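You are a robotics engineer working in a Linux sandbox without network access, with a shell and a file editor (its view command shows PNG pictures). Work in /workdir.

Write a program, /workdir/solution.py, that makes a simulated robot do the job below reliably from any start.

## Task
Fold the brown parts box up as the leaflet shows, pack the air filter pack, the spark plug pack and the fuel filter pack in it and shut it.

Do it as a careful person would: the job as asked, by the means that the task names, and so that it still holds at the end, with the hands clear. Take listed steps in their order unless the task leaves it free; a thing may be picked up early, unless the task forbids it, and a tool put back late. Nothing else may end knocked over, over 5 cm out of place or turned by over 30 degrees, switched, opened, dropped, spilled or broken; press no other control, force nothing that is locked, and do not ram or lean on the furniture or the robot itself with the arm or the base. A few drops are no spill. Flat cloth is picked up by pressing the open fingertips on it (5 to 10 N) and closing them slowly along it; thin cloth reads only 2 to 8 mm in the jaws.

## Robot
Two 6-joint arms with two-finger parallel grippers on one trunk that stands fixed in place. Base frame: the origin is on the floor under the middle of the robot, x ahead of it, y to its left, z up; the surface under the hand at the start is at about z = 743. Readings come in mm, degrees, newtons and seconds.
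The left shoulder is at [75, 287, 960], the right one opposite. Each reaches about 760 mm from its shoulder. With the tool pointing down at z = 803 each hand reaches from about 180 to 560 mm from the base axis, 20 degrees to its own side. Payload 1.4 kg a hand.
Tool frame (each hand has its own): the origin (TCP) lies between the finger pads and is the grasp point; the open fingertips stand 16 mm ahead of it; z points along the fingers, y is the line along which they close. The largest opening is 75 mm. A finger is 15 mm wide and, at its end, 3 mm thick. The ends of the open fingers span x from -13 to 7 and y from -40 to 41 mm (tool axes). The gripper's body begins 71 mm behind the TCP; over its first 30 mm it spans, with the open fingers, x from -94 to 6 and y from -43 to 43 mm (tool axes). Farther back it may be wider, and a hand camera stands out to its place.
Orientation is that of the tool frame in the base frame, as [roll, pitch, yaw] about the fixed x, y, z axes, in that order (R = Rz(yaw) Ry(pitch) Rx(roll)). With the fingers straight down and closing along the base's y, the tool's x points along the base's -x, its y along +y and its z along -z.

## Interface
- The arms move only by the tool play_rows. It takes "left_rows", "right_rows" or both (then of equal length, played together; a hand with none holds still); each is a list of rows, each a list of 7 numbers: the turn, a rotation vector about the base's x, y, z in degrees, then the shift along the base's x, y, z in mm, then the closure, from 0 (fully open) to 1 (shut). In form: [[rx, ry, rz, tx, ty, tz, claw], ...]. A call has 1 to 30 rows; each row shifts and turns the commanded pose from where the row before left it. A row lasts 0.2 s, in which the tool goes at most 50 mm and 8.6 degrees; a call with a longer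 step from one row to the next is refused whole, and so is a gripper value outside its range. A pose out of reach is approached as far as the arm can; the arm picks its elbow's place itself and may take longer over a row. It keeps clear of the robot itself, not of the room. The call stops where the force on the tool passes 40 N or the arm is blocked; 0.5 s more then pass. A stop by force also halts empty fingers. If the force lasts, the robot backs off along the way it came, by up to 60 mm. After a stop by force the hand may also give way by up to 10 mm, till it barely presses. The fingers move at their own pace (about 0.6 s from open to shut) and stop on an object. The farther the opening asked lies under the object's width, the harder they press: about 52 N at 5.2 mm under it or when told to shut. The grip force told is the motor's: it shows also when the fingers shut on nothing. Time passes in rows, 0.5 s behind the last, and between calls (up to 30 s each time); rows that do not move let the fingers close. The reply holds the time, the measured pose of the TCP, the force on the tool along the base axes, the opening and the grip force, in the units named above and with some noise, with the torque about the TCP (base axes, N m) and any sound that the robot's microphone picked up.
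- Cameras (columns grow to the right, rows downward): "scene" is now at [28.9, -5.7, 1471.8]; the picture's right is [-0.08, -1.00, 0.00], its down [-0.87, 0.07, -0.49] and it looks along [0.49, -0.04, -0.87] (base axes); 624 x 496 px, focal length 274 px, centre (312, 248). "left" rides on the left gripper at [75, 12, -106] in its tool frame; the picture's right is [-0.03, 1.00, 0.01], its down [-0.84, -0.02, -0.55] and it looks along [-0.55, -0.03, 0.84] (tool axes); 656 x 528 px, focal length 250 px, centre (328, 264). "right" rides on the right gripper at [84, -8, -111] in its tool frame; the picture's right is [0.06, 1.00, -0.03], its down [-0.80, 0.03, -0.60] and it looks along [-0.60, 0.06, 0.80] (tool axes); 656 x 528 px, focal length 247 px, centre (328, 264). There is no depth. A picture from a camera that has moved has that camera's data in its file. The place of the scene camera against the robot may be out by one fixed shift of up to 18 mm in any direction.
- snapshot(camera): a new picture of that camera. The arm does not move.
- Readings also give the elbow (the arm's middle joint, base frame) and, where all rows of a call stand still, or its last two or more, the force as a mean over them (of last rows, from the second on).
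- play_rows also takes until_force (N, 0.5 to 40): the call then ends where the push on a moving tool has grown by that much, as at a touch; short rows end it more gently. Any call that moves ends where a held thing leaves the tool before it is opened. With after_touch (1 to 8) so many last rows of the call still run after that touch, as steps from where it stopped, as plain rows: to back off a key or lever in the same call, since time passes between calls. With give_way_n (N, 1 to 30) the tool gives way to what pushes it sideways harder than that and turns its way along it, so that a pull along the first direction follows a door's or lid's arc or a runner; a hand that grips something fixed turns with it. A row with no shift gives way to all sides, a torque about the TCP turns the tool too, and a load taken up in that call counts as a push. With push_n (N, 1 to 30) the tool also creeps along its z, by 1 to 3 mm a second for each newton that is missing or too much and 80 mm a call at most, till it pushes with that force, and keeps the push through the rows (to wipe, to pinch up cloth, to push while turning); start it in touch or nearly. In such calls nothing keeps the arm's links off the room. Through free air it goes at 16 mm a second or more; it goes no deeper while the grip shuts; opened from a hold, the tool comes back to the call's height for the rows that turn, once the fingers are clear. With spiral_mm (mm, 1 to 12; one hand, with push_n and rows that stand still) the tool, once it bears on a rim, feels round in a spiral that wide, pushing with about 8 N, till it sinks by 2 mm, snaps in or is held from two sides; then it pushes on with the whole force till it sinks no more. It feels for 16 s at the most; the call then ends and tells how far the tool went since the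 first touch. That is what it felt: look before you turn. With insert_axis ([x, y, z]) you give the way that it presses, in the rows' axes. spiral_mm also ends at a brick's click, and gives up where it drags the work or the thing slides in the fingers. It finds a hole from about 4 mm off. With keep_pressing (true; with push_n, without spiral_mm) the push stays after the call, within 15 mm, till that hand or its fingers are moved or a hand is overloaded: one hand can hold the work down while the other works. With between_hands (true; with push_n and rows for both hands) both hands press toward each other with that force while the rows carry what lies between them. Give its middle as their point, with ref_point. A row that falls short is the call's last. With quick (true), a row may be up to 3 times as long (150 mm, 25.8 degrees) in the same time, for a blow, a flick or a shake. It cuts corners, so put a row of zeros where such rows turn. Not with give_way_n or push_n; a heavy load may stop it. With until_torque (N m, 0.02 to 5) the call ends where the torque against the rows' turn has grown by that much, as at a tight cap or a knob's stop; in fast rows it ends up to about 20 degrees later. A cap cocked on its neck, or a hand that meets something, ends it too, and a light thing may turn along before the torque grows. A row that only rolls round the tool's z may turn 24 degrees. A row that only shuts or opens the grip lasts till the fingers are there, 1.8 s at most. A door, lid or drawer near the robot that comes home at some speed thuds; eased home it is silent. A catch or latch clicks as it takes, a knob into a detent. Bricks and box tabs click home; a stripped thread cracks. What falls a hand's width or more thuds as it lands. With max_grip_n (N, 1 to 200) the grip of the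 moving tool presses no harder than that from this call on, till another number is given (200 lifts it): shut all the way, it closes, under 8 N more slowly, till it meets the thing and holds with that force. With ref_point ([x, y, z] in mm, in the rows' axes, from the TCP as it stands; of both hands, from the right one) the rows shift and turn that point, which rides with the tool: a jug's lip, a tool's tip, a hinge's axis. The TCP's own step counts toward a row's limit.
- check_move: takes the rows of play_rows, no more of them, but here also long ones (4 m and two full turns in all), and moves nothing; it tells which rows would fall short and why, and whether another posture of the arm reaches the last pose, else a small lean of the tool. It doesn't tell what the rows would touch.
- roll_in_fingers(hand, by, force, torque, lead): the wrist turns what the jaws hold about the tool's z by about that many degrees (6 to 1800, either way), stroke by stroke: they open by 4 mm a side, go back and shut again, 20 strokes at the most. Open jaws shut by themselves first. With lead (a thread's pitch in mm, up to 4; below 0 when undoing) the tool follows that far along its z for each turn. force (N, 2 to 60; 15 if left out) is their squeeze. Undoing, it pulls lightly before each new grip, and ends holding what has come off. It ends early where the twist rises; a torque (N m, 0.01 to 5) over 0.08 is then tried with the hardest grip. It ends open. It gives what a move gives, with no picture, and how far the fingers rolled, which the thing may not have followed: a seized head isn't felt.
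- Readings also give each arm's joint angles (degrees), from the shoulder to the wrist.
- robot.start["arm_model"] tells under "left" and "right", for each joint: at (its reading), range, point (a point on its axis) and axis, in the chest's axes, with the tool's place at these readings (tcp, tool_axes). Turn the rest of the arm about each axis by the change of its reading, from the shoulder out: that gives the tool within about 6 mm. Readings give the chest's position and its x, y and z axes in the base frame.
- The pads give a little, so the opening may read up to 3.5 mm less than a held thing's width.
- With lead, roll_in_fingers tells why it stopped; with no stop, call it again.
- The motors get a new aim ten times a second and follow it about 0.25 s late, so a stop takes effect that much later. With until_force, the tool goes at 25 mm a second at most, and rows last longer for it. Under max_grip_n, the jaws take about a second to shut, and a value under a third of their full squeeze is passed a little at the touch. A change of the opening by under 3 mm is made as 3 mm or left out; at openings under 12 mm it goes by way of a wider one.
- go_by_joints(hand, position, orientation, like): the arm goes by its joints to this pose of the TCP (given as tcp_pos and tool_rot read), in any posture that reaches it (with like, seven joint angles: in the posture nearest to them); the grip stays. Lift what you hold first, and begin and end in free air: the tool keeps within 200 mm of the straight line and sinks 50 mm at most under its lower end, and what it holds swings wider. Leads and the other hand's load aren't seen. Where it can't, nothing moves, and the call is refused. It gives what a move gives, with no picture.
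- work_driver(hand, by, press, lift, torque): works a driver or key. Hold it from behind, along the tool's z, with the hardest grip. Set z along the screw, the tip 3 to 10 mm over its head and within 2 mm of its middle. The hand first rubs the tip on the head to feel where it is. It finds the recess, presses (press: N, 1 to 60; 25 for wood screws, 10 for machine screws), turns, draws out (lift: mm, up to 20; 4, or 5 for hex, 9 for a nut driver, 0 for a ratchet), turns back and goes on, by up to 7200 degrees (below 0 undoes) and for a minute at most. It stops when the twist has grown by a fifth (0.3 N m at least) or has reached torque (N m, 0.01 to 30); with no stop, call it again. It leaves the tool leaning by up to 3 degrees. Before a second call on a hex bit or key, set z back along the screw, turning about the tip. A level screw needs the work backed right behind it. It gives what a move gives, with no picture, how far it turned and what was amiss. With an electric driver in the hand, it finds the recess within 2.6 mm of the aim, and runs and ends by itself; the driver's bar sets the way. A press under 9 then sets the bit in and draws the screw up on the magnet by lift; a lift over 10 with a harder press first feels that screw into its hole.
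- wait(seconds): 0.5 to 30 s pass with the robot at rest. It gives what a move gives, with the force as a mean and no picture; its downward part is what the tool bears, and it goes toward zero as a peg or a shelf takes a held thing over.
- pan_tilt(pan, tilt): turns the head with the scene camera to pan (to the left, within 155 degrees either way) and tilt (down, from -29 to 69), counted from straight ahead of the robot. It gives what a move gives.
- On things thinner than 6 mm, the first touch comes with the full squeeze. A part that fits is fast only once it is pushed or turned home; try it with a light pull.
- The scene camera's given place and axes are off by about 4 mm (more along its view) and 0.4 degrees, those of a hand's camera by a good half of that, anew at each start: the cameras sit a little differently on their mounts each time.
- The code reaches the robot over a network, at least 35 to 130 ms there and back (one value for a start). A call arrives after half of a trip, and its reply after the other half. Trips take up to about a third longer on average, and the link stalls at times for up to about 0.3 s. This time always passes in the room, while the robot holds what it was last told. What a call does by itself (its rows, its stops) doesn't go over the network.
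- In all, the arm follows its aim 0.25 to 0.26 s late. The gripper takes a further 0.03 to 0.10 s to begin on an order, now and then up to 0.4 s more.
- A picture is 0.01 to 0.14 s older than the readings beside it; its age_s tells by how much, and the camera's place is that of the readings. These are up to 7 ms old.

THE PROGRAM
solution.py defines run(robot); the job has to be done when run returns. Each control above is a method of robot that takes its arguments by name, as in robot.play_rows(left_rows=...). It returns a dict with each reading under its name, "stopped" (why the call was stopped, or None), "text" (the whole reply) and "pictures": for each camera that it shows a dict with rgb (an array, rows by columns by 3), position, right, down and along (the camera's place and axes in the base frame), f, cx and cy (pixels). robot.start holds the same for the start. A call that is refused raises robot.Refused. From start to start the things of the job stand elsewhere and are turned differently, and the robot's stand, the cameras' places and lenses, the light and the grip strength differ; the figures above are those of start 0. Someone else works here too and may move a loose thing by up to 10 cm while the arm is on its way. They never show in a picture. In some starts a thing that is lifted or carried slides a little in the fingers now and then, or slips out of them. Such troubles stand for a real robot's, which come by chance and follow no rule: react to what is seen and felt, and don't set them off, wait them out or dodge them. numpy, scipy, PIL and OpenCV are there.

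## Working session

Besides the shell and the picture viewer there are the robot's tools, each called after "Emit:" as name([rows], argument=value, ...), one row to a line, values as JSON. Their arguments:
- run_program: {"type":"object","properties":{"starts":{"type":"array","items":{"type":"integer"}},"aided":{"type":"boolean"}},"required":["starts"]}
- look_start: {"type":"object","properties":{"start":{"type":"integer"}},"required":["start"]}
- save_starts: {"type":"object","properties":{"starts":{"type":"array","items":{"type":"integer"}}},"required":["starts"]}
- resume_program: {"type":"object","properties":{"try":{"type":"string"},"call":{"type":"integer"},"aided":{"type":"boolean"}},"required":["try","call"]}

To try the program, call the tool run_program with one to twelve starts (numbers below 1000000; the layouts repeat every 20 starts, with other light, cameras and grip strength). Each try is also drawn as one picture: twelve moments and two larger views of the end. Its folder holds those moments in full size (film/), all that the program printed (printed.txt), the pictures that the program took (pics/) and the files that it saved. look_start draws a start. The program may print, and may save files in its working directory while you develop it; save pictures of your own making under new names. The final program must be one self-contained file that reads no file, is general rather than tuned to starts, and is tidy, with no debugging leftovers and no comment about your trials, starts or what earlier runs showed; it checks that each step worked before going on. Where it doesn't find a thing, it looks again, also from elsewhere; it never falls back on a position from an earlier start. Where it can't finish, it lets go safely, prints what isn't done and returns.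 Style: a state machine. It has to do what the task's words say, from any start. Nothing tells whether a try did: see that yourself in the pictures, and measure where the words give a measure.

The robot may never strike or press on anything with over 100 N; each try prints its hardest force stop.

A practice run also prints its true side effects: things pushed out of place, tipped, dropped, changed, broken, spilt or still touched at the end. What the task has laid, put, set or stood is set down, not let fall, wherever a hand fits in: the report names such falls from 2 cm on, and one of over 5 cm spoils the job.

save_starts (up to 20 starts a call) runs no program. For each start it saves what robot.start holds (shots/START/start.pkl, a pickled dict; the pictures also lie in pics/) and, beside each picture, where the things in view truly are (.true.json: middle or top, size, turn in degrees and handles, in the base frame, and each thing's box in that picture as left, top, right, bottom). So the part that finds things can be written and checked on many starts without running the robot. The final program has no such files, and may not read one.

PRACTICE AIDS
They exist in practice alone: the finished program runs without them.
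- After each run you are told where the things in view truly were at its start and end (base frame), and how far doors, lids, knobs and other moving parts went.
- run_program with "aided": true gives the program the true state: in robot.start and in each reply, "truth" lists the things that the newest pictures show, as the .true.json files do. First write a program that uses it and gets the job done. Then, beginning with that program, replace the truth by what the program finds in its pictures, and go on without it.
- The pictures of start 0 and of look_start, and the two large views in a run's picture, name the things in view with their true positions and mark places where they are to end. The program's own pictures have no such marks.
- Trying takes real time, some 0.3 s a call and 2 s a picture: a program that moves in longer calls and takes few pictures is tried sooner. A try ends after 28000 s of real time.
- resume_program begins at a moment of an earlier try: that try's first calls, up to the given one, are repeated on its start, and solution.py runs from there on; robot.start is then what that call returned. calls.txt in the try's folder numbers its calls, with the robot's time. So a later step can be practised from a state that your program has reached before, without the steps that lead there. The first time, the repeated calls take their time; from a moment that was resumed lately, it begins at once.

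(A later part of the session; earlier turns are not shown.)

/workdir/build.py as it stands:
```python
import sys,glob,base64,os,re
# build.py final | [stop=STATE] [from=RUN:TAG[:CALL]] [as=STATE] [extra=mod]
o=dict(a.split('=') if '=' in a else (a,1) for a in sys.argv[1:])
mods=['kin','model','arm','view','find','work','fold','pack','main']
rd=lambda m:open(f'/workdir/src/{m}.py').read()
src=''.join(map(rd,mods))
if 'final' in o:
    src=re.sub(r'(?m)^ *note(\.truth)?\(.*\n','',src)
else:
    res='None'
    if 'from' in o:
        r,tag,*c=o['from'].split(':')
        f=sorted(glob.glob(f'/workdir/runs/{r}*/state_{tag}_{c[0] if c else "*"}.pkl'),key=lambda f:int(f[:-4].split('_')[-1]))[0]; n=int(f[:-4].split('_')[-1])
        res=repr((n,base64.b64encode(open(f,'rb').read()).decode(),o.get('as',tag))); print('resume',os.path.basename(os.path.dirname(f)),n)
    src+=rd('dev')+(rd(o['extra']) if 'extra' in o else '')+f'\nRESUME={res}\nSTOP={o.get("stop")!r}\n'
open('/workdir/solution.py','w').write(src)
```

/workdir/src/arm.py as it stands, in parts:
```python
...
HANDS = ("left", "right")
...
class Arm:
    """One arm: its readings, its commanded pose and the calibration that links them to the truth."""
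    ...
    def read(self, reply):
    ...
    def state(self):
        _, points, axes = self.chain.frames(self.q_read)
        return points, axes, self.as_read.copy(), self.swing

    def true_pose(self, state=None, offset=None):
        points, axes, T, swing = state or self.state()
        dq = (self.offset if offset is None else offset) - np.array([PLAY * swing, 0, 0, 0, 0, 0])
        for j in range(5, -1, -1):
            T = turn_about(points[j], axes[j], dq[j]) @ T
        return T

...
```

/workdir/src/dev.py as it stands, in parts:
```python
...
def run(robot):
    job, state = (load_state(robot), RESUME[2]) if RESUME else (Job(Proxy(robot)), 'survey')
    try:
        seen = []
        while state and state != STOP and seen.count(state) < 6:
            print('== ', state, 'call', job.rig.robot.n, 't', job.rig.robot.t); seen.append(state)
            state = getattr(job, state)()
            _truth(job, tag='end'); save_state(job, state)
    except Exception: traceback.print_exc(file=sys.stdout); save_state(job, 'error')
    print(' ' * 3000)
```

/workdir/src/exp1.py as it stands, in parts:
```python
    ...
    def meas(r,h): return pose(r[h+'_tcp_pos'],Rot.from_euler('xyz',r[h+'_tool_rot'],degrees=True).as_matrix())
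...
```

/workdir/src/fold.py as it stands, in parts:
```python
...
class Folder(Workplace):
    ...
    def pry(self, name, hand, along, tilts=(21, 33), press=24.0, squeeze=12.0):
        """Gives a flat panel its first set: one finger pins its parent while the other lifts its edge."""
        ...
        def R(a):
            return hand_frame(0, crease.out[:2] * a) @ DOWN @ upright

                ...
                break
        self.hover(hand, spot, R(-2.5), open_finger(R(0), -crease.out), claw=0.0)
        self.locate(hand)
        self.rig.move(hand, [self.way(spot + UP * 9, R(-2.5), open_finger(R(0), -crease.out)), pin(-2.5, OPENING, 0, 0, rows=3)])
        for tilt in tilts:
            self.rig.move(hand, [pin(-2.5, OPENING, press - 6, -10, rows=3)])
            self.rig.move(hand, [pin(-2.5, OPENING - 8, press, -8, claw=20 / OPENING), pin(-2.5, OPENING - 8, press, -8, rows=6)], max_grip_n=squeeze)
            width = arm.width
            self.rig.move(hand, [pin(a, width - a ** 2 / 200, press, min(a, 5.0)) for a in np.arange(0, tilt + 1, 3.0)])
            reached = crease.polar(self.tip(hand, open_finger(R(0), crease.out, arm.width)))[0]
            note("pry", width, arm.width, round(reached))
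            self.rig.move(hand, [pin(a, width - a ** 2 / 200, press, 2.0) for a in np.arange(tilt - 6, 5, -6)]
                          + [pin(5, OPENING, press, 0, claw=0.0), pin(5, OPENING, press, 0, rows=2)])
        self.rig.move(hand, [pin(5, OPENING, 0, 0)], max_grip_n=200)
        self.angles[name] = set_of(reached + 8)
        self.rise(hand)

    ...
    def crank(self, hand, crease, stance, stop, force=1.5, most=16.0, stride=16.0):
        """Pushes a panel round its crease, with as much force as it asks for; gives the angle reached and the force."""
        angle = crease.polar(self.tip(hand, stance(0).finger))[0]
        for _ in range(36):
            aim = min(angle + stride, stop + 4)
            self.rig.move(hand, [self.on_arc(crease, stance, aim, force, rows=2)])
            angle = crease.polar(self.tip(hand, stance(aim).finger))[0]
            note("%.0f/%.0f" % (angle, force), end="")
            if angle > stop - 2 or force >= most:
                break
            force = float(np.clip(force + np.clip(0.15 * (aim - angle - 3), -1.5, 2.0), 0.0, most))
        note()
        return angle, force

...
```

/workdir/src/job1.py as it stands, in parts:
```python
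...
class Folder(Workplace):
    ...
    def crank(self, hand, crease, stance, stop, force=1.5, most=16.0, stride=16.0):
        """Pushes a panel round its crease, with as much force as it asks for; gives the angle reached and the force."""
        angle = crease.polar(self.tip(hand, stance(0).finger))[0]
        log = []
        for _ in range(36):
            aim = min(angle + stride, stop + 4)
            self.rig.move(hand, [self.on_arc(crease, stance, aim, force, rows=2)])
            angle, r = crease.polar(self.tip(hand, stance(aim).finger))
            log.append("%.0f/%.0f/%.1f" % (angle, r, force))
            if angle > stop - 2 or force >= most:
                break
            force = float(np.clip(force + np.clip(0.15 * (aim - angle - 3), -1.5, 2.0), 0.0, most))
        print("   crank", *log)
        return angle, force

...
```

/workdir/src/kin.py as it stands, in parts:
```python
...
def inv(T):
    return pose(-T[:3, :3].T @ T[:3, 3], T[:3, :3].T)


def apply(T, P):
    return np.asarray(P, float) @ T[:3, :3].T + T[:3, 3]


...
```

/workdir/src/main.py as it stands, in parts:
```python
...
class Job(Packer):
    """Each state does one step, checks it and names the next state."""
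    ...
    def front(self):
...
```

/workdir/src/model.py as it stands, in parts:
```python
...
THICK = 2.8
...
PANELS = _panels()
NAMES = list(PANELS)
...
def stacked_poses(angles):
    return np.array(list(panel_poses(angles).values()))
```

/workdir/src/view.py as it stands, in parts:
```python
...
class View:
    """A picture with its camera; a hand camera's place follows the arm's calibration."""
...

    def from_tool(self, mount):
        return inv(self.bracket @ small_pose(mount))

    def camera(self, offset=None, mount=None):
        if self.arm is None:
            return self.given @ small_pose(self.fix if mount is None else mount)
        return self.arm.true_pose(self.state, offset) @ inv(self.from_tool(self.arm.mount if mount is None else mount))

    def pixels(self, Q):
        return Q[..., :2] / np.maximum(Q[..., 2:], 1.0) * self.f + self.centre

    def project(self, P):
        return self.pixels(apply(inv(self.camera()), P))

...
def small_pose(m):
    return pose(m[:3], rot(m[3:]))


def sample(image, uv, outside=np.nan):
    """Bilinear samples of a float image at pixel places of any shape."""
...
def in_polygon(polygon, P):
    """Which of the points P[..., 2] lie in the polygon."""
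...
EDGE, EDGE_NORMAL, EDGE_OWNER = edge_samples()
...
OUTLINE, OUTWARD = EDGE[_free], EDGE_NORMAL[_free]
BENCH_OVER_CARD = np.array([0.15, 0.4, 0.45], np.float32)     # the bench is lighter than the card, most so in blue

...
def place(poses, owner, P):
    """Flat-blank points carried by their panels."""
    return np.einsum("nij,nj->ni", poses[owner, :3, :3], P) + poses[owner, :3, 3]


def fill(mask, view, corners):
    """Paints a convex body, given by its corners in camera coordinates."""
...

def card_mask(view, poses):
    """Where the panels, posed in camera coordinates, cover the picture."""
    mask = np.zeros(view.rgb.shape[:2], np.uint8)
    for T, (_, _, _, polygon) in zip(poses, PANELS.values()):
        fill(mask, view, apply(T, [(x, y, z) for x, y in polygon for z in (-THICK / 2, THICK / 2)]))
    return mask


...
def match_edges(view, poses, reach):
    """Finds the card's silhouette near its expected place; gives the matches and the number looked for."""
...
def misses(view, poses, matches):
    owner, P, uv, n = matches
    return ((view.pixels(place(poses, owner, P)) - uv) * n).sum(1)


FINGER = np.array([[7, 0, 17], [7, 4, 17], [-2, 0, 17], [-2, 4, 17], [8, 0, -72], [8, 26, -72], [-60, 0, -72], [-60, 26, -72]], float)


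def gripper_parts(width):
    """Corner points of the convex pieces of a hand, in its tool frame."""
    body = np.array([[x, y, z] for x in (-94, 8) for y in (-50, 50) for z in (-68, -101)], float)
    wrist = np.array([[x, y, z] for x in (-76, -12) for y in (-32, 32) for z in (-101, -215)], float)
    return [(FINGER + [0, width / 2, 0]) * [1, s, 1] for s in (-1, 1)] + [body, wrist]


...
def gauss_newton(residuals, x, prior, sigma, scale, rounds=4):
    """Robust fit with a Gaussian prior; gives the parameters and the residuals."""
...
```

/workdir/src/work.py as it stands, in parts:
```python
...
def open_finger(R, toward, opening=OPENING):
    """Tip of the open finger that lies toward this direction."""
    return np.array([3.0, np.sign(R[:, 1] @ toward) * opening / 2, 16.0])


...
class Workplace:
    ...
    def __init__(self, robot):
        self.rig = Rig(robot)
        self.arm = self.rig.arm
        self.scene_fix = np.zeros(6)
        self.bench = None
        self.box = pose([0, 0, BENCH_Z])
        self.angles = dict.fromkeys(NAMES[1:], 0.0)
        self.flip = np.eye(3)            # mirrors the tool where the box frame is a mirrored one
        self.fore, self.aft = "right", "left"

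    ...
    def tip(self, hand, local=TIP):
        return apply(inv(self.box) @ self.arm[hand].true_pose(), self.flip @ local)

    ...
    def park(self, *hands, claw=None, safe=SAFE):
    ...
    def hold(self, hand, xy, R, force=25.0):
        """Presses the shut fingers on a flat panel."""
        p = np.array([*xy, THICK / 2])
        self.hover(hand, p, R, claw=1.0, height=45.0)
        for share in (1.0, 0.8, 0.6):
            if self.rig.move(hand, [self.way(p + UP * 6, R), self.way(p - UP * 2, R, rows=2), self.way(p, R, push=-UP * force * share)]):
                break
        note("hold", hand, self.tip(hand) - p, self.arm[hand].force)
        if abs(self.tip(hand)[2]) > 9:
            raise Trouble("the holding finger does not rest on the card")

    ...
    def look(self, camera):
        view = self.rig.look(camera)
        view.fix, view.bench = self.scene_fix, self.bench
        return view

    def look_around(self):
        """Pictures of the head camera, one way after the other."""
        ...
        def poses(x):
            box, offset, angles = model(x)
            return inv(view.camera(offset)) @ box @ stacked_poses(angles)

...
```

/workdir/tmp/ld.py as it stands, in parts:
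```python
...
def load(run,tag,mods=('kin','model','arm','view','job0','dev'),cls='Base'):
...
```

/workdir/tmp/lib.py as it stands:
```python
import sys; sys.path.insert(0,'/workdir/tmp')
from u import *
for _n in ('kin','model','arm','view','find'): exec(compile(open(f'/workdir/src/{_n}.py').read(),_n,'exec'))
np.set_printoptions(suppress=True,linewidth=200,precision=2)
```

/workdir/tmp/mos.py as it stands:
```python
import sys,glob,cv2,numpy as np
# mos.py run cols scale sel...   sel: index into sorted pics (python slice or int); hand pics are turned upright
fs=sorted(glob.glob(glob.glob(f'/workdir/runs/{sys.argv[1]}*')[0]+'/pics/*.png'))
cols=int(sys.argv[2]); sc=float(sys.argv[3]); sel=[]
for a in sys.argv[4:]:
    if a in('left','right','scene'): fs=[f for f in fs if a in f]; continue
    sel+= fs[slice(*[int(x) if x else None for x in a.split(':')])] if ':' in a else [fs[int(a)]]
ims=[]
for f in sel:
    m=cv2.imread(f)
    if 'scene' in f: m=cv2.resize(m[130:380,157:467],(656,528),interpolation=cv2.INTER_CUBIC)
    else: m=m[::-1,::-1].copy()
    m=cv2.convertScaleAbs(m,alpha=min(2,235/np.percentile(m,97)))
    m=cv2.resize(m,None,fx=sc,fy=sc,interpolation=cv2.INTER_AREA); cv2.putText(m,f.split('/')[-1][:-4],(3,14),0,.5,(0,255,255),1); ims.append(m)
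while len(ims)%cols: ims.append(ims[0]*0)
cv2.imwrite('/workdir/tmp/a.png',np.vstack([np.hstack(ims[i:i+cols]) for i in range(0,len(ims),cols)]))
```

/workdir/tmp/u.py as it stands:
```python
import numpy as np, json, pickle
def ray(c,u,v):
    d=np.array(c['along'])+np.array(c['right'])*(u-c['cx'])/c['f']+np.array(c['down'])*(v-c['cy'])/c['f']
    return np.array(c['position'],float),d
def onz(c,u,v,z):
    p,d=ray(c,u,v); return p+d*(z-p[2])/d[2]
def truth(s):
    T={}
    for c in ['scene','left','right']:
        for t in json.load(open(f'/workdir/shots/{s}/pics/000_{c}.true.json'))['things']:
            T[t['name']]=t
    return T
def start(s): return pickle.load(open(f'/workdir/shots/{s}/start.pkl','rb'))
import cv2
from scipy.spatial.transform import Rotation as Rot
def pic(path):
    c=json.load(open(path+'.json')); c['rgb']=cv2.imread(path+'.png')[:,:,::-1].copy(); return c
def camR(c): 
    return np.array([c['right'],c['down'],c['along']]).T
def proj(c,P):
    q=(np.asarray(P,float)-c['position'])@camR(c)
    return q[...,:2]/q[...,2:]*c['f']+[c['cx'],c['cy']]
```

```bash
cd /workdir && python3 - <<'EOF'
s=open('src/work.py').read()
s=s.replace("if abs(self.tip(hand)[2]) > 9:","if not -28 < self.tip(hand)[2] < 10:")
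open('src/work.py','w').write(s)
s=open('src/dev.py').read()
s=s.replace("    print(' ' * 3000)","    if job.rig.robot.truth: robot.pan_tilt(pan=150, tilt=-29)\n    print(' ' * 3000)")
open('src/dev.py','w').write(s)
EOF
cat > q.sh <<'EOF'
#!/bin/bash
# q.sh RUN [grep pattern]: compact log
for d in $(ls -d runs/${1}*); do echo "## $d"; sed 's/ *$//' $d/printed.txt | grep -v '^$' | grep -v -E '^  survey|\^|^    |^  File|Traceback' | grep -E "${2:-.}" | sed -E 's/\[ +/[/g; s/  +/ /g; s/\. / /g; s/\.\]/]/g; s/ filter pack| plug pack//g; s/the commanded pose is now the measured one//' | cut -c1-${W:-170}; done
EOF
chmod +x q.sh; python3 build.py from=052:sides
```

```text
resume 052_start21 95
```

Emit:
resume_program(try="052_start21", call=95, aided=true)

```text
start 21: the program ran to its end; ended at 961 s after 559 calls; force stops 0; side effects: none; picture: runs/053_start21/film.png
truly, at the start (base frame, mm): brown parts box middle [324.0, -102.0, 734.0], turned 2.0 degrees; air filter pack middle [324.0, -352.0, 743.0], turned 176.0 degrees; brown parts box inside top [324.0, -101.0, 735.0], turned 2.0 degrees; spark plug pack middle [484.0, -377.0, 745.0], turned -32.0 degrees; fuel filter pack middle [420.0, 357.0, 744.0], turned -130.0 degrees; brown parts box back wall middle [321.0, 6.0, 734.0], turned to -0.0 degrees (shut 90.0, open 0.0); brown parts box lid middle [318.0, 109.0, 734.0], turned to 0.0 degrees (shut 90.0, open 0.0); brown parts box left back ear middle [198.0, 2.0, 734.0], turned to 0.0 degrees (shut 90.0, open 0.0); brown parts box left lid wing middle [205.0, 109.0, 734.0], turned to 0.0 degrees (shut 90.0, open 0.0); brown parts box inner wall middle [328.0, -270.0, 734.0], turned to -0.0 degrees (shut 90.0, open 0.0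); brown parts box wall top middle [328.0, -241.0, 734.0], turned to -0.0 degrees (shut 90.0, open 0.0); brown parts box lid flap middle [315.0, 207.0, 734.0], turned to 0.0 degrees (shut 90.0, open 0.0); brown parts box front wall middle [327.0, -211.0, 734.0], turned to -0.0 degrees (shut 90.0, open 0.0); brown parts box right lid wing middle [430.0, 115.0, 734.0], turned to 0.0 degrees (shut 90.0, open 0.0); brown parts box right back ear middle [444.0, 8.0, 734.0], turned to 0.0 degrees (shut 90.0, open 0.0); brown parts box left side middle [201.0, -106.0, 734.0], turned to 0.0 degrees (shut 90.0, open 0.0)
truly, at the end (base frame, mm): brown parts box middle [389.0, -125.0, 734.0], turned -1.0 degrees; air filter pack middle [386.0, -104.0, 746.0], turned -88.0 degrees; brown parts box inside top [389.0, -124.0, 735.0], turned -1.0 degrees; spark plug pack middle [331.0, -115.0, 748.0], turned 89.0 degrees; fuel filter pack middle [447.0, -129.0, 747.0], turned 89.0 degrees; brown parts box inner wall middle [387.0, -293.0, 738.0], turned to 1.0 degrees (shut 90.0, open 0.0); brown parts box left front ear middle [318.0, -204.0, 763.0], turned to 87.2 degrees (shut 90.0, open 0.0); brown parts box wall top middle [387.0, -264.0, 735.0], turned to 4.4 degrees (shut 90.0, open 0.0); brown parts box lid flap middle [391.0, 172.0, 760.0], turned to 63.2 degrees (shut 90.0, open 0.0); brown parts box front wall middle [388.0, -234.0, 734.0], turned to 0.4 degrees (shut 90.0, open 0.0); brown parts box right front ear middle [457.0, -207.0, 762.0], turned to 84.9 degrees (shut 90.0, open 0.0); brown parts box left side middle [290.0, -125.0, 760.0], turned to 84.7 degrees (shut 90.0, open 0.0); brown parts box left lid wing middle [299.0, 89.0, 759.0], turned to 90.0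 degrees (shut 90.0, open 0.0); brown parts box lid middle [391.0, 86.0, 739.0], turned to -2.1 degrees (shut 90.0, open 0.0); brown parts box right lid wing middle [483.0, 88.0, 759.0], turned to 89.2 degrees (shut 90.0, open 0.0); brown parts box right side middle [487.0, -126.0, 761.0], turned to 86.6 degrees (shut 90.0, open 0.0)
truly, parts that move: brown parts box back wall turns from 90 (shut) to 0 (open) degrees: -0 at the start, -1 to 3.4 on the way, 3.4 at the end; brown parts box lid turns from 90 (shut) to 0 (open) degrees: 0 at the start, -2.2 to 13.1 on the way, -2.1 at the end; brown parts box left back ear turns from 90 (shut) to 0 (open) degrees: 0 at the start, -37.2 to 162.5 on the way, 85.7 at the end; brown parts box left lid wing turns from 90 (shut) to 0 (open) degrees: 0 at the start, 0 to 169.5 on the way, 90 at the end; brown parts box inner wall turns from 90 (shut) to 0 (open) degrees: -0 at the start, -1.1 to 2.2 on the way, 1 at the end; brown parts box wall top turns from 90 (shut) to 0 (open) degrees: -0 at the start, -0 to 6.1 on the way, 4.4 at the end; brown parts box lid flap turns from 90 (shut) to 0 (open) degrees: 0 at the start, 0 to 121.5 on the way, 63.2 at the end; brown parts box front wall turns from 90 (shut) to 0 (open) degrees: -0 at the start, -0.1 to 6.7 on the way, 0.4 at the end
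```

```bash
cd /workdir; ./q.sh 053 | grep -v -E 'locate.* (0\.[789]|1\.0)|^ pry|^ hold|seek'
```

```text
## runs/053_start21
== sides call 95 t 141.4
T pry:side+ n111 386 -91 734 1 0 d [-1 6 2] side+=22
T air f [351.0, -380.0, 743.0] 180.0 0 [96.0, 57.0, 21.0]
T spark [484.0, -377.0, 745.0] -32.0 0 [93.0, 28.0, 25.0]
T fuel [420.0, 357.0, 744.0] -130.0 0 [63.0, 31.0, 23.0]
T pry:side- n127 387 -90 734 1 0 d [-3 5 2] side-=22
 17/2 26/2 37/2 47/3 61/3 78/3 90/2 94/3 103/4 112/4 130/5 139/4 141/5 143/7 146/8 149/10 151/11 154/13 156/13 155/14 158/14
T n157 387 -90 734 1 0 d [-1 6 2] fear+=-28 side+=147 bear+=-28
T fold_side:side+ n166 387 -90 734 1 0 d [-1 6 2] fear+=-12 side+=70 bear+=-12
 17/2 28/2 34/2 43/3 54/4 65/4 81/4 90/4 101/4 116/5 131/4 141/4 145/5 148/6 150/7 152/9 154/10 155/11 156/11 157/12
T n196 388 -89 734 0 0 d [-6 5 2] fear-=-37 side-=149 bear-=-37
T fold_side:side- n205 388 -89 734 0 0 d [-6 5 2] fear-=-16 side-=74 bear-=-16
T end n206 388 -89 734 0 0 d [-6 5 2]
== ears call 206 t 314.5
 locate left 0.54 201 [1.4 -1.4 -0.3] {'side-': -1.0, 'bear-': 8.0}
 -23/1 -10/0 -0/0 11/0 20/1 29/1 38/2 41/3 53/4 74/4 102/3 119/1 136/1 148/0 162/0
T n230 388 -89 734 0 0 d [-4 4 2] side-=81 bear-=162
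T fold_ear:bear- n234 388 -89 734 0 0 d [-4 4 2] side-=87 bear-=86
 locate left 0.6 194 [2.1 1.2 -1 ] {'side+': 5.0, 'bear+': 16.0}
 -13/1 0/0 10/0 20/1 29/1 41/1 55/2 66/2 77/2 96/2 110/1 129/1 144/0 155/0 162/0
T n254 388 -89 734 0 0 d [-2 5 2] side+=75 bear+=172
T fold_ear:bear+ n258 388 -89 734 0 0 d [-2 5 2] side+=80 bear+=93
 locate right 0.67 228 [-0.4 0.1 -0.1] {'side-': -4.0, 'fear-': -9.0}
 -19/1 -7/0 3/0 15/1 23/1 36/2 50/2 64/1 76/1 89/1 104/1 121/1 136/1 151/0 156/0
T n285 388 -89 734 0 0 d [-3 5 2] fear-=162 side-=81
T fold_ear:fear- n289 388 -89 734 0 0 d [-3 5 2] fear-=88 side-=85
 -13/1 1/0 11/0 19/0 32/1 45/1 59/1 71/1 84/1 98/1 115/1 127/0 146/1 156/0
T n308 388 -89 734 0 0 d [-1 7 2] fear+=162
T fold_ear:fear+ n312 388 -89 734 0 0 d [-1 7 2] fear+=87 side+=87
T end n315 389 -89 734 0 0 d [-2 7 2]
== front call 315 t 455.8
T pry:inner n329 389 -88 734 0 0 d [-2 6 2] rim=2
 8/1 16/1 25/1 33/0 42/0 49/0 58/0 66/0 75/0 83/0 92/0
T n349 389 -88 734 0 0 d [-2 6 2] rim=4
 15/0 31/0 45/0 59/0 74/0 89/0 103/0
 pinch 0.0 [-0.9 -74.1 6.5]
 pinch 0.0 [-1.2 -74.2 6.4]
 pinch 0.0 [-1.2 -74.2 6.4]
T n362 389 -88 734 0 0 d [-2 6 2] fear+=93
 latch 0 0.0 [-4.9 -78.1 0.5] 0
 latch -6 0.0 [-5.4 -77.6 0.7] 0
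 latch -12 0.3 [-5.6 -77.1 1.2] 0
 latch -12 0.3 [-5.6 -77.1 1.2] 0
 latch -17 0.7 [-6.2 -76.5 0.9] 0
T latch_front n370 389 -88 734 0 0 d [-2 6 2] fear+=87
 locate right 0.63 167 [-3.2 -0.6 -0.5] {}
 press [-40.7 -76.8 1 ]
T press_down:right n380 389 -88 734 0 0 d [-5 6 2]
T end n383 389 -88 734 0 0 d [-5 6 2]
== pack call 383 t 561.2
 sight air [347.7 -376.6] [6.4 0.1] [91.6 55.4 21.8] 0.9
 pick right (0, 0, 0)
 width 55.8 55.35724766302453
 lack 1.0 55.8
T end n401 389 -88 734 0 0 d [-5 6 2]
T air f [385.0, -83.0, 746.0] -90.0 0 [96.0, 57.0, 21.0]
== pack call 401 t 587.4
 sight spark [483.5 -369.8] [4 0.5] [86.8 25.9 24 ] 0.4
 pick right (180, 0, 0)
 width 27.4 25.909656220975403
 lack 2.7 27.4
T end n421 389 -88 734 0 0 d [-5 6 2]
T spark [331.0, -81.0, 748.0] 90.0 0 [93.0, 28.0, 25.0]
== pack call 421 t 619.9
 sight fuel [400.3 368.2] [9.9 2.4] [62 31.3 23.9] 1.2
 pick left (0, 20, 0)
 width 30.0 31.27669771676823
 lack 3.0 30.0
T end n441 389 -88 734 0 0 d [-5 6 2]
T fuel [448.0, -93.0, 747.0] 90.0 0 [63.0, 31.0, 23.0]
== pack call 441 t 653.8
T end n442 389 -88 734 0 0 d [-5 6 2]
== wings call 442 t 653.8
T pry:wing+ n460 389 -88 734 0 0 d [-6 8 2] wing+=26
T pry:wing- n476 389 -88 734 0 0 d [-4 5 2] wing-=23
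T pry:flap n492 389 -87 734 0 0 d [-2 6 2] flap=19
 4/2 18/3 30/3 40/3 51/3 61/3 79/4 90/3 95/3 109/5 127/5 136/4 153/4 163/4 177/4
T n516 389 -87 734 0 0 d [-5 10 2] wing+=170
T fold_lid_panel:wing+ n520 389 -87 734 0 0 d [-5 10 2] wing+=89
 locate left 0.53 248 [0.7 -2.2 -0.5] {'wing-': 0.0}
 19/2 30/1 35/2 40/3 47/4 56/5 73/5 89/5 102/4 118/4 134/4 149/4 166/3 174/3
T n544 389 -87 734 0 0 d [-4 8 2] wing-=170
T fold_lid_panel:wing- n548 389 -87 734 0 0 d [-4 8 2] wing-=90
 locate left 0.39 281 [-1.1 3.3 0.2] {'flap': -6.0}
 18/2 26/2 34/2 43/3 55/4 72/4 87/3 102/3 117/3 121/2
T n568 389 -87 734 0 0 d [-4 8 2] flap=122
T fold_lid_panel:flap n572 389 -87 734 0 0 d [-4 8 2] flap=63
T end n574 389 -87 734 0 0 d [-4 8 2]
== back call 574 t 852.4
 locate right 0.35 166 [-0.9 1.2 -1 ] {}
 wall 0.0
 flap 8.6
T n584 389 -100 743 1 7 d [-4 21 -7] flap=56 front=7 lid=13 fear+=85
T air f [385.0, -95.0, 756.0] -90.0 7 [96.0, 57.0, 21.0]
T spark [331.0, -94.0, 758.0] 90.0 7 [93.0, 28.0, 25.0]
T fuel [448.0, -106.0, 756.0] 90.0 7 [63.0, 31.0, 23.0]
 6/0 11/0 15/0 19/0 23/0 27/0 31/0 34/0 38/0 42/0 47/0 51/0 56/0 61/0 66/0 71/0 77/0 82/0 88/0 93/0 98/0
 20/2 26/1
T n610 389 -125 734 -1 0 d [-4 46 2] flap=63 front=0 lid=-2 back=3
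T air f [384.0, -115.0, 746.0] -90.0 0 [96.0, 57.0, 21.0]
T spark [331.0, -115.0, 748.0] 89.0 0 [93.0, 28.0, 25.0]
T fuel [447.0, -129.0, 747.0] 89.0 0 [63.0, 31.0, 23.0]
T raise_back n613 389 -125 734 -1 0 d [-4 46 2]
T air f [386.0, -104.0, 746.0] -88.0 0 [96.0, 57.0, 21.0]
T end n614 389 -125 734 -1 0 d [-4 46 2]
== shut call 614 t 909.5
T n618 389 -125 734 -1 0 d [-4 46 2]
 lag [-0.1 2.3 1.6]
T n631 389 -125 734 -1 0 d [-4 46 2]
 lag [-0.4 -1.9 0.2]
T n636 389 -125 734 -1 0 d [-4 46 2]
T n639 389 -125 734 -1 0 d [-4 46 2]
T swing_lid n642 389 -125 734 -1 0 d [-4 46 2]
 press [-1.5 -64.6 41.2]
T press_down:right n649 389 -125 734 -1 0 d [-4 46 2]
T end n653 389 -125 734 -1 0 d [-4 46 2]
```

```bash
cd /workdir && ./q.sh 053 '^  pry|hold' | tr '\n' ';'; python3 - <<'EOF'
import pickle
V=pickle.load(open('/workdir/runs/053_start21/views.pkl','rb'))
print(); print(' '.join('%d:%d%s'%(i,v['n'],v['cam'][0]) for i,v in enumerate(V) if v['n']<345))
EOF
python3 tmp/mos.py 053 3 0.6 7 9 14 23 33 34
```

```text
## runs/053_start21; pry 66.7 63.7 27; pry 64.0 55.4 43; pry 68.6 55.8 30; pry 65.3 55.4 43; hold left [-11.9 4.5 -12.5] [-0.1 -4.3 22.6]; hold right [-2.6 -3.9 -3.3] [-0.4 -0.5 27.1]; hold right [-2 -2.7 -3.4] [-1.7 0.2 23 ]; hold left [-6.2 4.4 -9.1] [-1.6 -0.7 20.2]; pry 69.3 55.4 34; hold left [-7.6 5.2 -11.2] [-0.6 -2.1 20.9]; pry 68.6 62.0 28; pry 63.4 55.4 47; pry 71.0 56.4 30; pry 70.3 55.8 44; pry 69.0 60.1 31; pry 60.4 55.1 49; hold right [-4.4 -6 -10.2] [-0.9 -2.1 26.2]; hold right [-3.1 -3.3 -7.6] [-1.1 -1.2 26.4]; hold right [-3.1 -7.7 -10.3] [-1.9 -1.4 26.2];
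0:98r 1:110r 2:111s 3:114r 4:126r 5:127s 6:134r 7:157r 8:166s 9:174l 10:196l 11:205s 12:206s 13:213l 14:230l 15:233l 16:234s 17:237l 18:254l 19:257l 20:258s 21:268r 22:285r 23:288r 24:289s 25:292r 26:308r 27:311r 28:312s 29:315s 30:320r 31:328r 32:329s 33:336r
```

View /workdir/tmp/a.png

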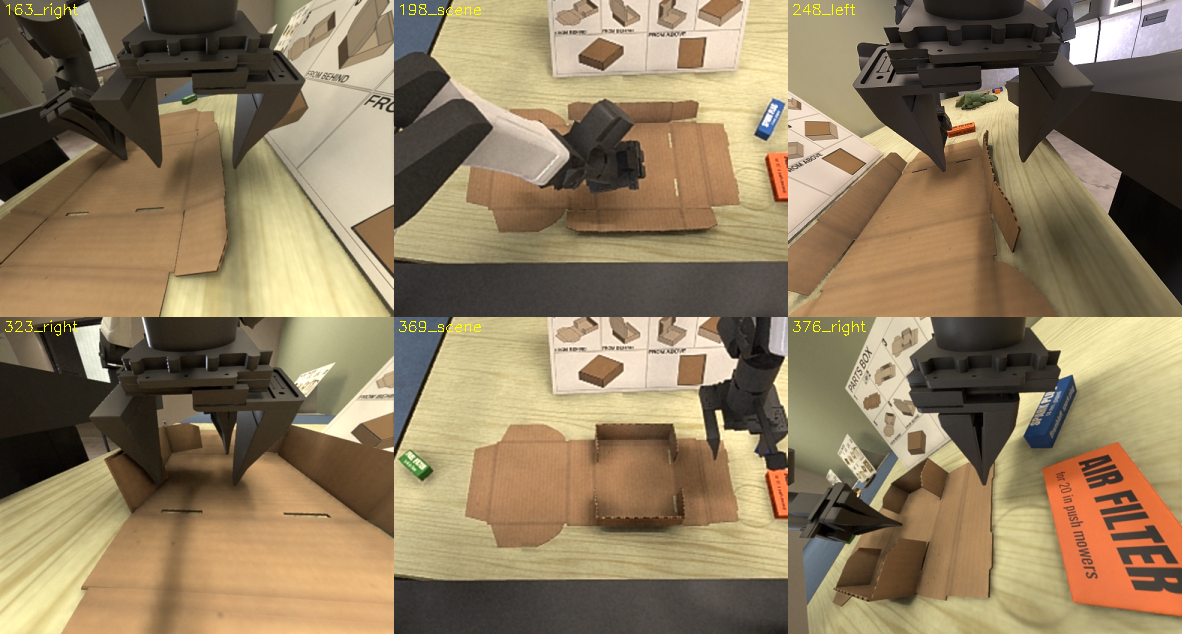

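```bash
cd /workdir && python3 - <<'EOF'
s=open('src/view.py').read()
s=s.replace('''FINGER = np.array(''','''def in_sight(poses, Q):
    """Which points no panel hides; all in camera coordinates."""
    clear = Q[:, 2] > 40
    for T, (_, _, _, polygon) in zip(poses, PANELS.values()):
        eye, P = inv(T)[:3, 3], apply(inv(T), Q)
        through = (P[:, 2] * eye[2] < 0) & (np.abs(P[:, 2]) > 2)
        t = eye[2] / np.where(through, eye[2] - P[:, 2], 1.0)
        clear &= ~(through & in_polygon(polygon, (eye + (P - eye) * t[:, None])[:, :2]))
    return clear


def family(name):
    """A panel's number, with those of the panels that it carries."""
    return [NAMES.index(name)] + [k for child, panel in PANELS.items() if panel[0] == name for k in family(child)]


def edge_evidence(view, poses, panels):
    """How well the visible edges of some panels lie on edges of the picture; below zero if mostly they do not."""
    if view.slope is None:
        gv, gu = np.gradient(cv2.GaussianBlur(view.log.mean(2), (0, 0), 1.2 if view.arm else 0.7))
        view.slope = np.dstack([gu, gv, view.gripper]).astype(np.float32)
    mine = np.isin(EDGE_OWNER, panels)
    owner, Q = EDGE_OWNER[mine], place(poses, EDGE_OWNER[mine], EDGE[mine])
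    uv = view.pixels(Q)
    along = view.pixels(place(poses, owner, EDGE[mine] + np.cross(EDGE_NORMAL[mine], [0, 0, 1]))) - uv
    stretch = np.maximum(np.linalg.norm(along, axis=1), 1e-9)
    n = along[:, ::-1] * [1, -1] / stretch[:, None]
    scale = view.f / np.maximum(Q[:, 2], 40)
    g = sample(view.slope, uv[:, None] + (n * (0.5 + 2.2 * scale)[:, None])[:, None] * np.linspace(-1, 1, 7)[None, :, None])
    size = np.hypot(g[..., 0], g[..., 1]) + 1e-9
    fit = (np.abs((g[..., :2] * n[:, None]).sum(2) / size) ** 12 * np.clip(size / 0.025 - 0.3, 0, 1)).max(1)
    seen = in_sight(poses, Q) & (g[..., 2].sum(1) == 0)
    return float(((fit - 0.55) * np.minimum(stretch / scale, 1))[seen].sum())


FINGER = np.array(''')
s=s.replace('''        self.bench = None
''','''        self.bench = None
        self.slope = None
''')
s=s.replace('''    def from_tool(self, mount):''','''    def hide(self, arm):
        """Masks an arm that does not carry this camera."""
        to_camera, mask = inv(self.camera()), np.zeros_like(self.gripper)
        joints = arm.state()[0]
        for part in gripper_parts(arm.width) + [HAND_CAMERA]:
            fill(mask, self, apply(to_camera @ arm.true_pose(), part))
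        for a, b in zip(joints[1:5], joints[2:]):
            fill(mask, self, apply(to_camera, np.vstack([a + LINK, b + LINK])))
        self.gripper |= cv2.dilate(mask, np.ones((7, 7), np.uint8))

    def from_tool(self, mount):''')
s=s.replace('''

def gripper_parts(''','''HAND_CAMERA = np.array([[x, y, z] for x in (0, 110) for y in (-30, 30) for z in (-92, -145)], float)
LINK = np.array([[x, y, z] for x in (-36, 36) for y in (-36, 36) for z in (-36, 36)], float)


def gripper_parts(''')
open('src/view.py','w').write(s)
s=open('src/work.py').read()
s=s.replace('''        view.fix, view.bench = self.scene_fix, self.bench
''','''        view.fix, view.bench = self.scene_fix, self.bench
        for hand in set(HANDS) - {camera}:
            view.hide(self.arm[hand])
''')
open('src/work.py','w').write(s)
EOF
cat >> tmp/lib.py <<'EOF'
import glob
def note(*a,**k): pass
def views(run):
    d=glob.glob(f'/workdir/runs/{run}*')[0]; V=pickle.load(open(d+'/views.pkl','rb')); fs=sorted(glob.glob(d+'/pics/*.png'),key=lambda f:int(f.split('/')[-1].split('_')[0])); fs=[f for f in fs if '/000_' not in f]
    st=start(7); arms={h:Arm(h,st) for h in HANDS}
    for r,f in zip(V,fs):
        assert r['cam'] in f
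        v=View.__new__(View); v.rgb=cv2.imread(f)[...,::-1].copy(); v.log=np.log(v.rgb.astype(np.float32)+6); v.f=r['f']; v.centre=r['centre']; v.arm=arms.get(r['cam']); v.name=r['cam']
        v.camera=lambda *a,C=r['C']:C; v.gripper=cv2.imdecode(r['gripper'],0); v.slope=v.bench=None; v.r=r
        for h,(T,w,q) in r['hands'].items():
            if h!=v.name: a=arms[h]; a.width=w; a.q_read=q; a.as_read=T; v.hide(a)
        yield v
EOF
cat > tmp/meas.py <<'EOF'
from lib import *
import sys,time
for run in sys.argv[1:]:
  last={}
  for i,v in enumerate(views(run)):
    r=v.r; A=r['true']; T=inv(v.camera())@r['box']
    if ':' not in r['tag'] or r['tag'].split(':')[1] not in NAMES: continue
    n=r['tag'].split(':')[1]; angs=np.arange(-45 if 'ear' in n else 0,121,3.); t=time.time()
    sc=np.array([edge_evidence(v,T@stacked_poses({**r['angles'],n:a}),family(n)[:1 if 'fold' in r['tag'] else 9]) for a in angs]); k=sc.argmax()
    print(r['tag'],v.name[0],'%.0f>%.0f'%(A[n]+A['rim']*(n=='inner'),angs[k]),'%.0f/%.0f'%(sc[k]-np.median(sc),sc[k]-sc[abs(angs-angs[k])>12].max()),end='; ' if v.arm else '\n')
EOF
python3 tmp/meas.py 053
```

```text
Traceback (most recent call last):
  File "/workdir/tmp/meas.py", line 5, in <module>
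    for i,v in enumerate(views(run)):
               ~~~~~~~~~^^^^^^^^^^^^
  File "/workdir/tmp/lib.py", line 11, in views
    assert r['cam'] in f
           ^^^^^^^^^^^^^
AssertionError
```

```bash
cd /workdir && ls runs/053*/pics | grep png | head -5 | tr '\n' ' '; ls runs/053*/pics | grep -c png; python3 -c "
import pickle;print(len(pickle.load(open('runs/053_start21/views.pkl','rb'))))"; sed -i "s/; fs=\[f for f in fs if '\/000_' not in f\]/; fs=fs[-len(V):]/" tmp/lib.py; python3 tmp/meas.py 053
```

```text
118_scene.png 121_right.png 136_right.png 137_scene.png 140_right.png 85
84
pry:side+ r 22>30 37/4; pry:side+ s 22>12 7/2
pry:side- r 22>12 39/4; pry:side- s 22>24 25/6
fold_side:side+ s 70>57 3/1
fold_side:side- s 74>69 13/2
fold_ear:bear- l 86>87 12/3; fold_ear:bear- s 86>0 1/0
fold_ear:bear+ l 93>9 14/7; fold_ear:bear+ s 93>84 5/2
fold_ear:fear- r 88>90 13/4; fold_ear:fear- s 88>6 3/2
fold_ear:fear+ r 87>87 15/6; fold_ear:fear+ s 87>87 4/2
pry:inner r 1>6 32/6; pry:inner s 1>3 15/2
pry:wing+ l 26>30 14/1; pry:wing+ s 26>108 7/5
pry:wing- l 23>9 19/3; pry:wing- s 23>30 7/1
pry:flap l 19>9 24/2; pry:flap s 19>105 6/0
fold_lid_panel:wing+ s 89>111 3/1
fold_lid_panel:wing- s 90>69 8/2
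fold_lid_panel:flap s 63>63 18/7
```

```bash
cd /workdir && python3 - <<'EOF'
s=open('src/view.py').read()
s=s.replace('''FINGER = np.array(''','''def first_hits(poses, rays, panels):
    """For each ray of a camera, the depth at which it meets one of the panels, and that panel's number."""
    depth, label = np.full(len(rays), np.inf), np.full(len(rays), -1)
    for k in panels:
        eye, way = inv(poses[k])[:3, 3], rays @ poses[k][:3, :3]
        for face in (-THICK / 2, THICK / 2):
            t = (face - eye[2]) / (way[:, 2] + 1e-12)
            hit = (t > 0) & (t < depth) & in_polygon(PANELS[NAMES[k]][3], (eye + way * t[:, None])[:, :2])
            depth[hit], label[hit] = t[hit], k
    return depth, label


def region_costs(view, box, choices):
    """For each choice of fold angles, how badly it parts the picture into faces of even colour."""
    to_camera = inv(view.camera()) @ box
    shapes = [stacked_poses(angles) for angles in choices]
    moving = np.nonzero(np.ptp(shapes, axis=0).reshape(len(NAMES), -1).max(1) > 1e-6)[0]
    step = 4 if view.arm else 1
    window = np.zeros_like(view.gripper)
    for shape in shapes:
        window |= card_mask(view, to_camera @ shape, moving)
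    window = cv2.dilate(window, np.ones((6 * step + 3,) * 2, np.uint8)) > view.gripper
    rows, cols = (step * i for i in np.nonzero(window[::step, ::step]))
    rays = np.c_[(np.c_[cols, rows] - view.centre) / view.f, np.ones(len(rows))]
    colour = cv2.blur(view.log, (step, step))[rows, cols] @ TONES
    card = np.median(view.log[card_mask(view, to_camera @ shapes[0]) > view.gripper], 0) @ TONES
    still_depth, still_label = first_hits(to_camera @ shapes[0], rays, set(range(len(NAMES))) - set(moving))
    foreign = np.minimum((((colour - card)[:, 1:] / 0.16) ** 2).sum(1) + (np.maximum(colour[:, 0] - card[0] - 0.25, 0) / 0.2) ** 2, 1)
    costs = []
    for shape in shapes:
        depth, label = first_hits(to_camera @ shape, rays, moving)
        label = np.where(depth < still_depth, label, still_label)
        normals = shape[:, :3, 2]
        face = np.r_[np.argmax(np.abs(normals @ normals.T) > 0.99, 1), -1][label]
        cost = np.where(face < 0, 1 - foreign, foreign).sum()
        for k in set(face) - {-1}:
            tone = colour[face == k, 0]
            cost += (np.minimum(((tone - np.median(tone)) / 0.3) ** 2, 1) - 0.15).sum()
        costs.append(cost)
    return np.array(costs) / max(len(rays), 1)


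FINGER = np.array(''',1)
s=s.replace('''def card_mask(view, poses):''','''def card_mask(view, poses, panels=range(len(NAMES))):''').replace('''    for T, (_, _, _, polygon) in zip(poses, PANELS.values()):
        fill(mask, view, apply(T, [(x, y, z) for x, y in polygon for z''','''    for k in panels:
        fill(mask, view, apply(poses[k], [(x, y, z) for x, y in PANELS[NAMES[k]][3] for z''')
s=s.replace('''BENCH_OVER_CARD = ''','''TONES = np.array([[1 / 3, 1.5, 0], [1 / 3, -1.5, 0.7], [1 / 3, 0, -0.7]], np.float32)      # lightness, redness, yellowness
BENCH_OVER_CARD = ''',1)
open('src/view.py','w').write(s)
EOF
cat > tmp/meas.py <<'EOF'
from lib import *
import sys,time
for run in sys.argv[1:]:
  for i,v in enumerate(views(run)):
    r=v.r; A=r['true']; T=inv(v.camera())@r['box']
    if ':' not in r['tag'] or r['tag'].split(':')[1] not in NAMES: continue
    n=r['tag'].split(':')[1]; angs=np.arange(-45 if 'ear' in n else 0,121,3.); t=time.time()
    ch=[{**r['angles'],n:a} for a in angs]
    e=np.array([edge_evidence(v,T@stacked_poses(c),family(n)[:1 if 'fold' in r['tag'] else 9]) for c in ch])
    sc=-100*region_costs(v,r['box'],ch); k=sc.argmax()
    print(r['tag'][-10:],v.name[0],'%.0f>%.0f,%.0f'%(A[n]+A['rim']*(n=='inner'),angs[k],angs[(sc+0.15*e).argmax()]),'%.0f/%.1f'%(sc[k]-np.median(sc),sc[k]-sc[abs(angs-angs[k])>12].max()),end='; ' if v.arm else '\n')
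print(time.time()-t)
EOF
python3 tmp/meas.py 053
```

```text
pry:side+ r 22>33,33 11/2.6; pry:side+ s 22>12,12 2/0.4
pry:side- r 22>24,21 11/0.3; pry:side- s 22>27,27 12/5.7
side:side+ s 70>75,75 11/3.6
side:side- s 74>72,72 7/0.8
_ear:bear- l 86>75,81 7/2.1; _ear:bear- s 86>51,51 3/1.6
_ear:bear+ l 93>69,69 5/1.3; _ear:bear+ s 93>81,81 4/1.4
_ear:fear- r 88>93,93 11/0.9; _ear:fear- s 88>9,9 7/2.3
_ear:fear+ r 87>87,87 10/0.8; _ear:fear+ s 87>42,87 6/0.2
pry:inner r 1>9,9 14/0.8; pry:inner s 1>45,9 6/0.8
pry:wing+ l 26>33,33 10/1.6; pry:wing+ s 26>27,30 4/0.2
pry:wing- l 23>9,9 11/1.0; pry:wing- s 23>36,36 19/9.2
pry:flap l 19>18,12 15/1.2; pry:flap s 19>30,21 8/0.5
anel:wing+ s 89>117,117 30/1.4
anel:wing- s 90>90,90 17/4.6
panel:flap s 63>66,66 21/7.1
0.298919677734375
```

```bash
cd /workdir && cat >> tmp/lib.py <<'EOF'
def align(v,box,angles):
    x=np.zeros(6); S=stacked_poses(angles); T=inv(v.camera())@box
    f=lambda x:T@small_pose(x)@S
    for reach in (10,5,3) if v.arm else (4,3,3):
        m,n=match_edges(v,f(x),reach); x,e=gauss_newton(lambda x:misses(v,f(x),m),x,0,np.array([3,3,1.5,.3,.3,1]),max(.6,reach/5))
    return box@small_pose(x),x,(abs(e)<1.2).sum()/max(n,40)
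def overlay(v,box,angles,size=(400,320)):
    P=inv(v.camera())@box@stacked_poses(angles); Q=place(P,EDGE_OWNER,EDGE); uv=v.pixels(Q[in_sight(P,Q)]); m=v.rgb[...,::-1]
    if v.arm is None: c=v.project(apply(box,[0,60,0])).astype(int); o=c-[110,88]; k=size[0]/220; m=m[o[1]:o[1]+176,o[0]:o[0]+220]
    else: o=0; k=size[0]/656
    m=cv2.resize(m,size,interpolation=cv2.INTER_CUBIC); m=cv2.convertScaleAbs(m,alpha=min(2,235/np.percentile(m,97)))
    for p in (uv-o+.5)*k-.5:
        if 0<=p[0]<size[0]-1 and 0<=p[1]<size[1]-1: m[int(round(p[1])),int(round(p[0]))]=(255,255,0)
    return m if v.arm is None else m[::-1,::-1]
def sheet(ims,cols=3):
    ims=list(ims)
    while len(ims)%cols: ims.append(ims[0]*0)
    cv2.imwrite('/workdir/tmp/a.png',np.vstack([np.hstack(ims[i:i+cols]) for i in range(0,len(ims),cols)]))
EOF
cat > tmp/ov.py <<'EOF'
from lib import *
ims=[]
for i,v in enumerate(views('053')):
    if i in (1,19,24) or v.r['tag'] in ('pry:wing-','fold_lid_panel:wing+'):
        B,x,s=align(v,v.r['box'],v.r['true']); print(i,x,round(s,2)); ims.append(overlay(v,B,v.r['true']))
sheet(ims)
EOF
python3 tmp/ov.py
```

```text
1 [-1.34  1.51  0.15 -0.04 -0.03  0.16] 0.92
19 [-7.81  0.36  0.76  0.07  0.22  0.19] 0.9
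24 [ 0.36  1.06  0.52 -0.02 -0.02  0.08] 0.77
55 [-2.9   2.47 -0.34  0.19 -0.   -0.71] 0.87
56 [ 1.23  1.5   0.46  0.01 -0.07 -0.15] 0.77
62 [-1.21 -3.13 -0.16  0.05 -0.06 -1.18] 0.54
```

View /workdir/tmp/a.png

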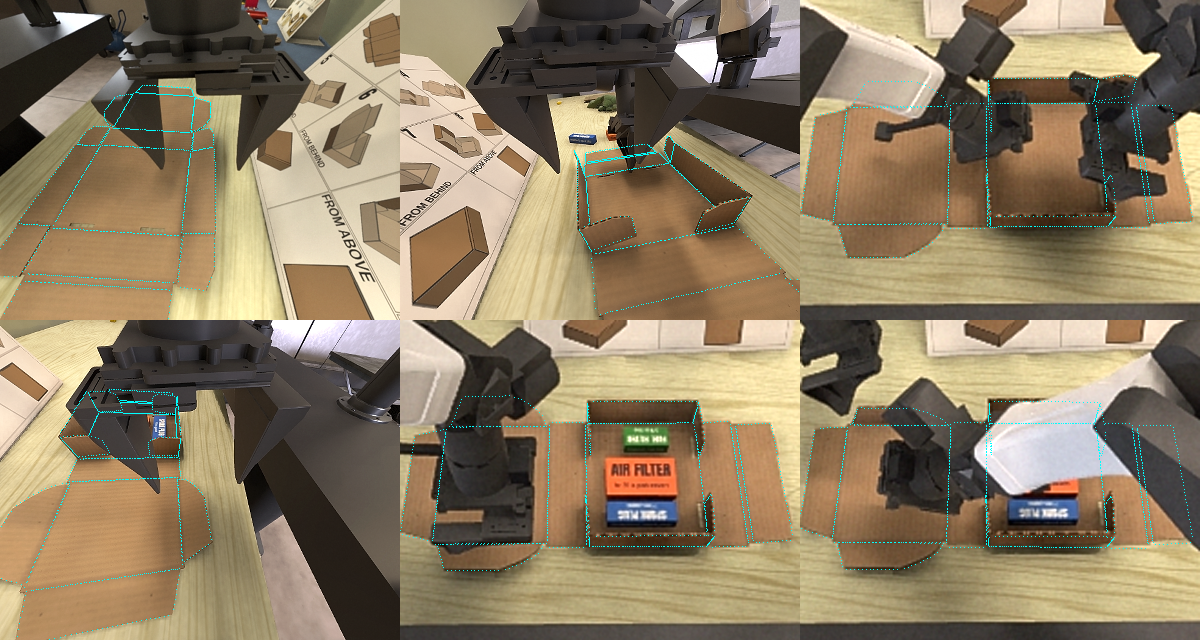

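```bash
cd /workdir && sed -i "s/    n=r\['tag'\].split/    r['box']=align(v,r['box'],r['angles'])[0]; T=inv(v.camera())@r['box']\n&/; s/'%.0f>%.0f,%.0f'%(A\[n\]+A\['rim'\]\*(n=='inner'),angs\[k\],/'%.0f>r%.0f,e%.0f,b%.0f'%(A[n]+A['rim']*(n=='inner'),angs[k],angs[e.argmax()],/" tmp/meas.py && python3 tmp/meas.py 053
```

```text
pry:side+ r 22>r30,e27,b27 13/2.0; pry:side+ s 22>r21,e24,b21 5/0.9
pry:side- r 22>r24,e15,b24 11/0.7; pry:side- s 22>r30,e27,b30 12/6.6
side:side+ s 70>r72,e63,b72 11/3.2
side:side- s 74>r72,e69,b72 7/0.1
_ear:bear- l 86>r78,e0,b78 7/2.5; _ear:bear- s 86>r54,e-12,b54 3/0.8
_ear:bear+ l 93>r63,e6,b81 6/0.7; _ear:bear+ s 93>r81,e84,b81 4/1.1
_ear:fear- r 88>r99,e93,b90 11/0.6; _ear:fear- s 88>r9,e3,b9 8/2.8
_ear:fear+ r 87>r84,e84,b84 9/0.8; _ear:fear+ s 87>r87,e87,b87 6/0.6
pry:inner r 1>r21,e6,b9 15/3.4; pry:inner s 1>r42,e6,b9 7/0.4
pry:wing+ l 26>r30,e27,b30 12/1.3; pry:wing+ s 26>r48,e117,b48 1/0.3
pry:wing- l 23>r24,e6,b24 10/0.2; pry:wing- s 23>r30,e24,b30 19/9.0
pry:flap l 19>r27,e18,b24 12/1.4; pry:flap s 19>r36,e3,b36 6/1.5
anel:wing+ s 89>r108,e84,b108 35/2.9
anel:wing- s 90>r87,e66,b87 19/3.8
panel:flap s 63>r66,e63,b66 21/7.6
0.2892794609069824
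```

```bash
cd /workdir
python3 - <<'EOF'
s=open('src/fold.py').read()
s=s.replace("for a in np.arange(0, tilt + 1, 3.0)])","for a in np.linspace(0, tilt, 7)])")
s=s.replace('''            note("pry", width, arm.width, round(reached))
''','''            note("pry", width, arm.width, round(reached), self.tip(hand, open_finger(R(0), -crease.out, arm.width)) - spot)
            note.truth(self, hand)
''')
open('src/fold.py','w').write(s)
open('src/x.py','w').write('''
def exp(self):
    self.park(self.aft)
    self.pry("inner", self.fore, -22, (24,33,33,33))
    return "front2"
def front2(self):
    self.pry=lambda *a:None
    self.front(); del self.pry
    return "pack"
Job.exp=exp; Job.front2=front2
''')
EOF
python3 build.py from=053:front as=exp extra=x
```

```text
resume 053_start21 315
```

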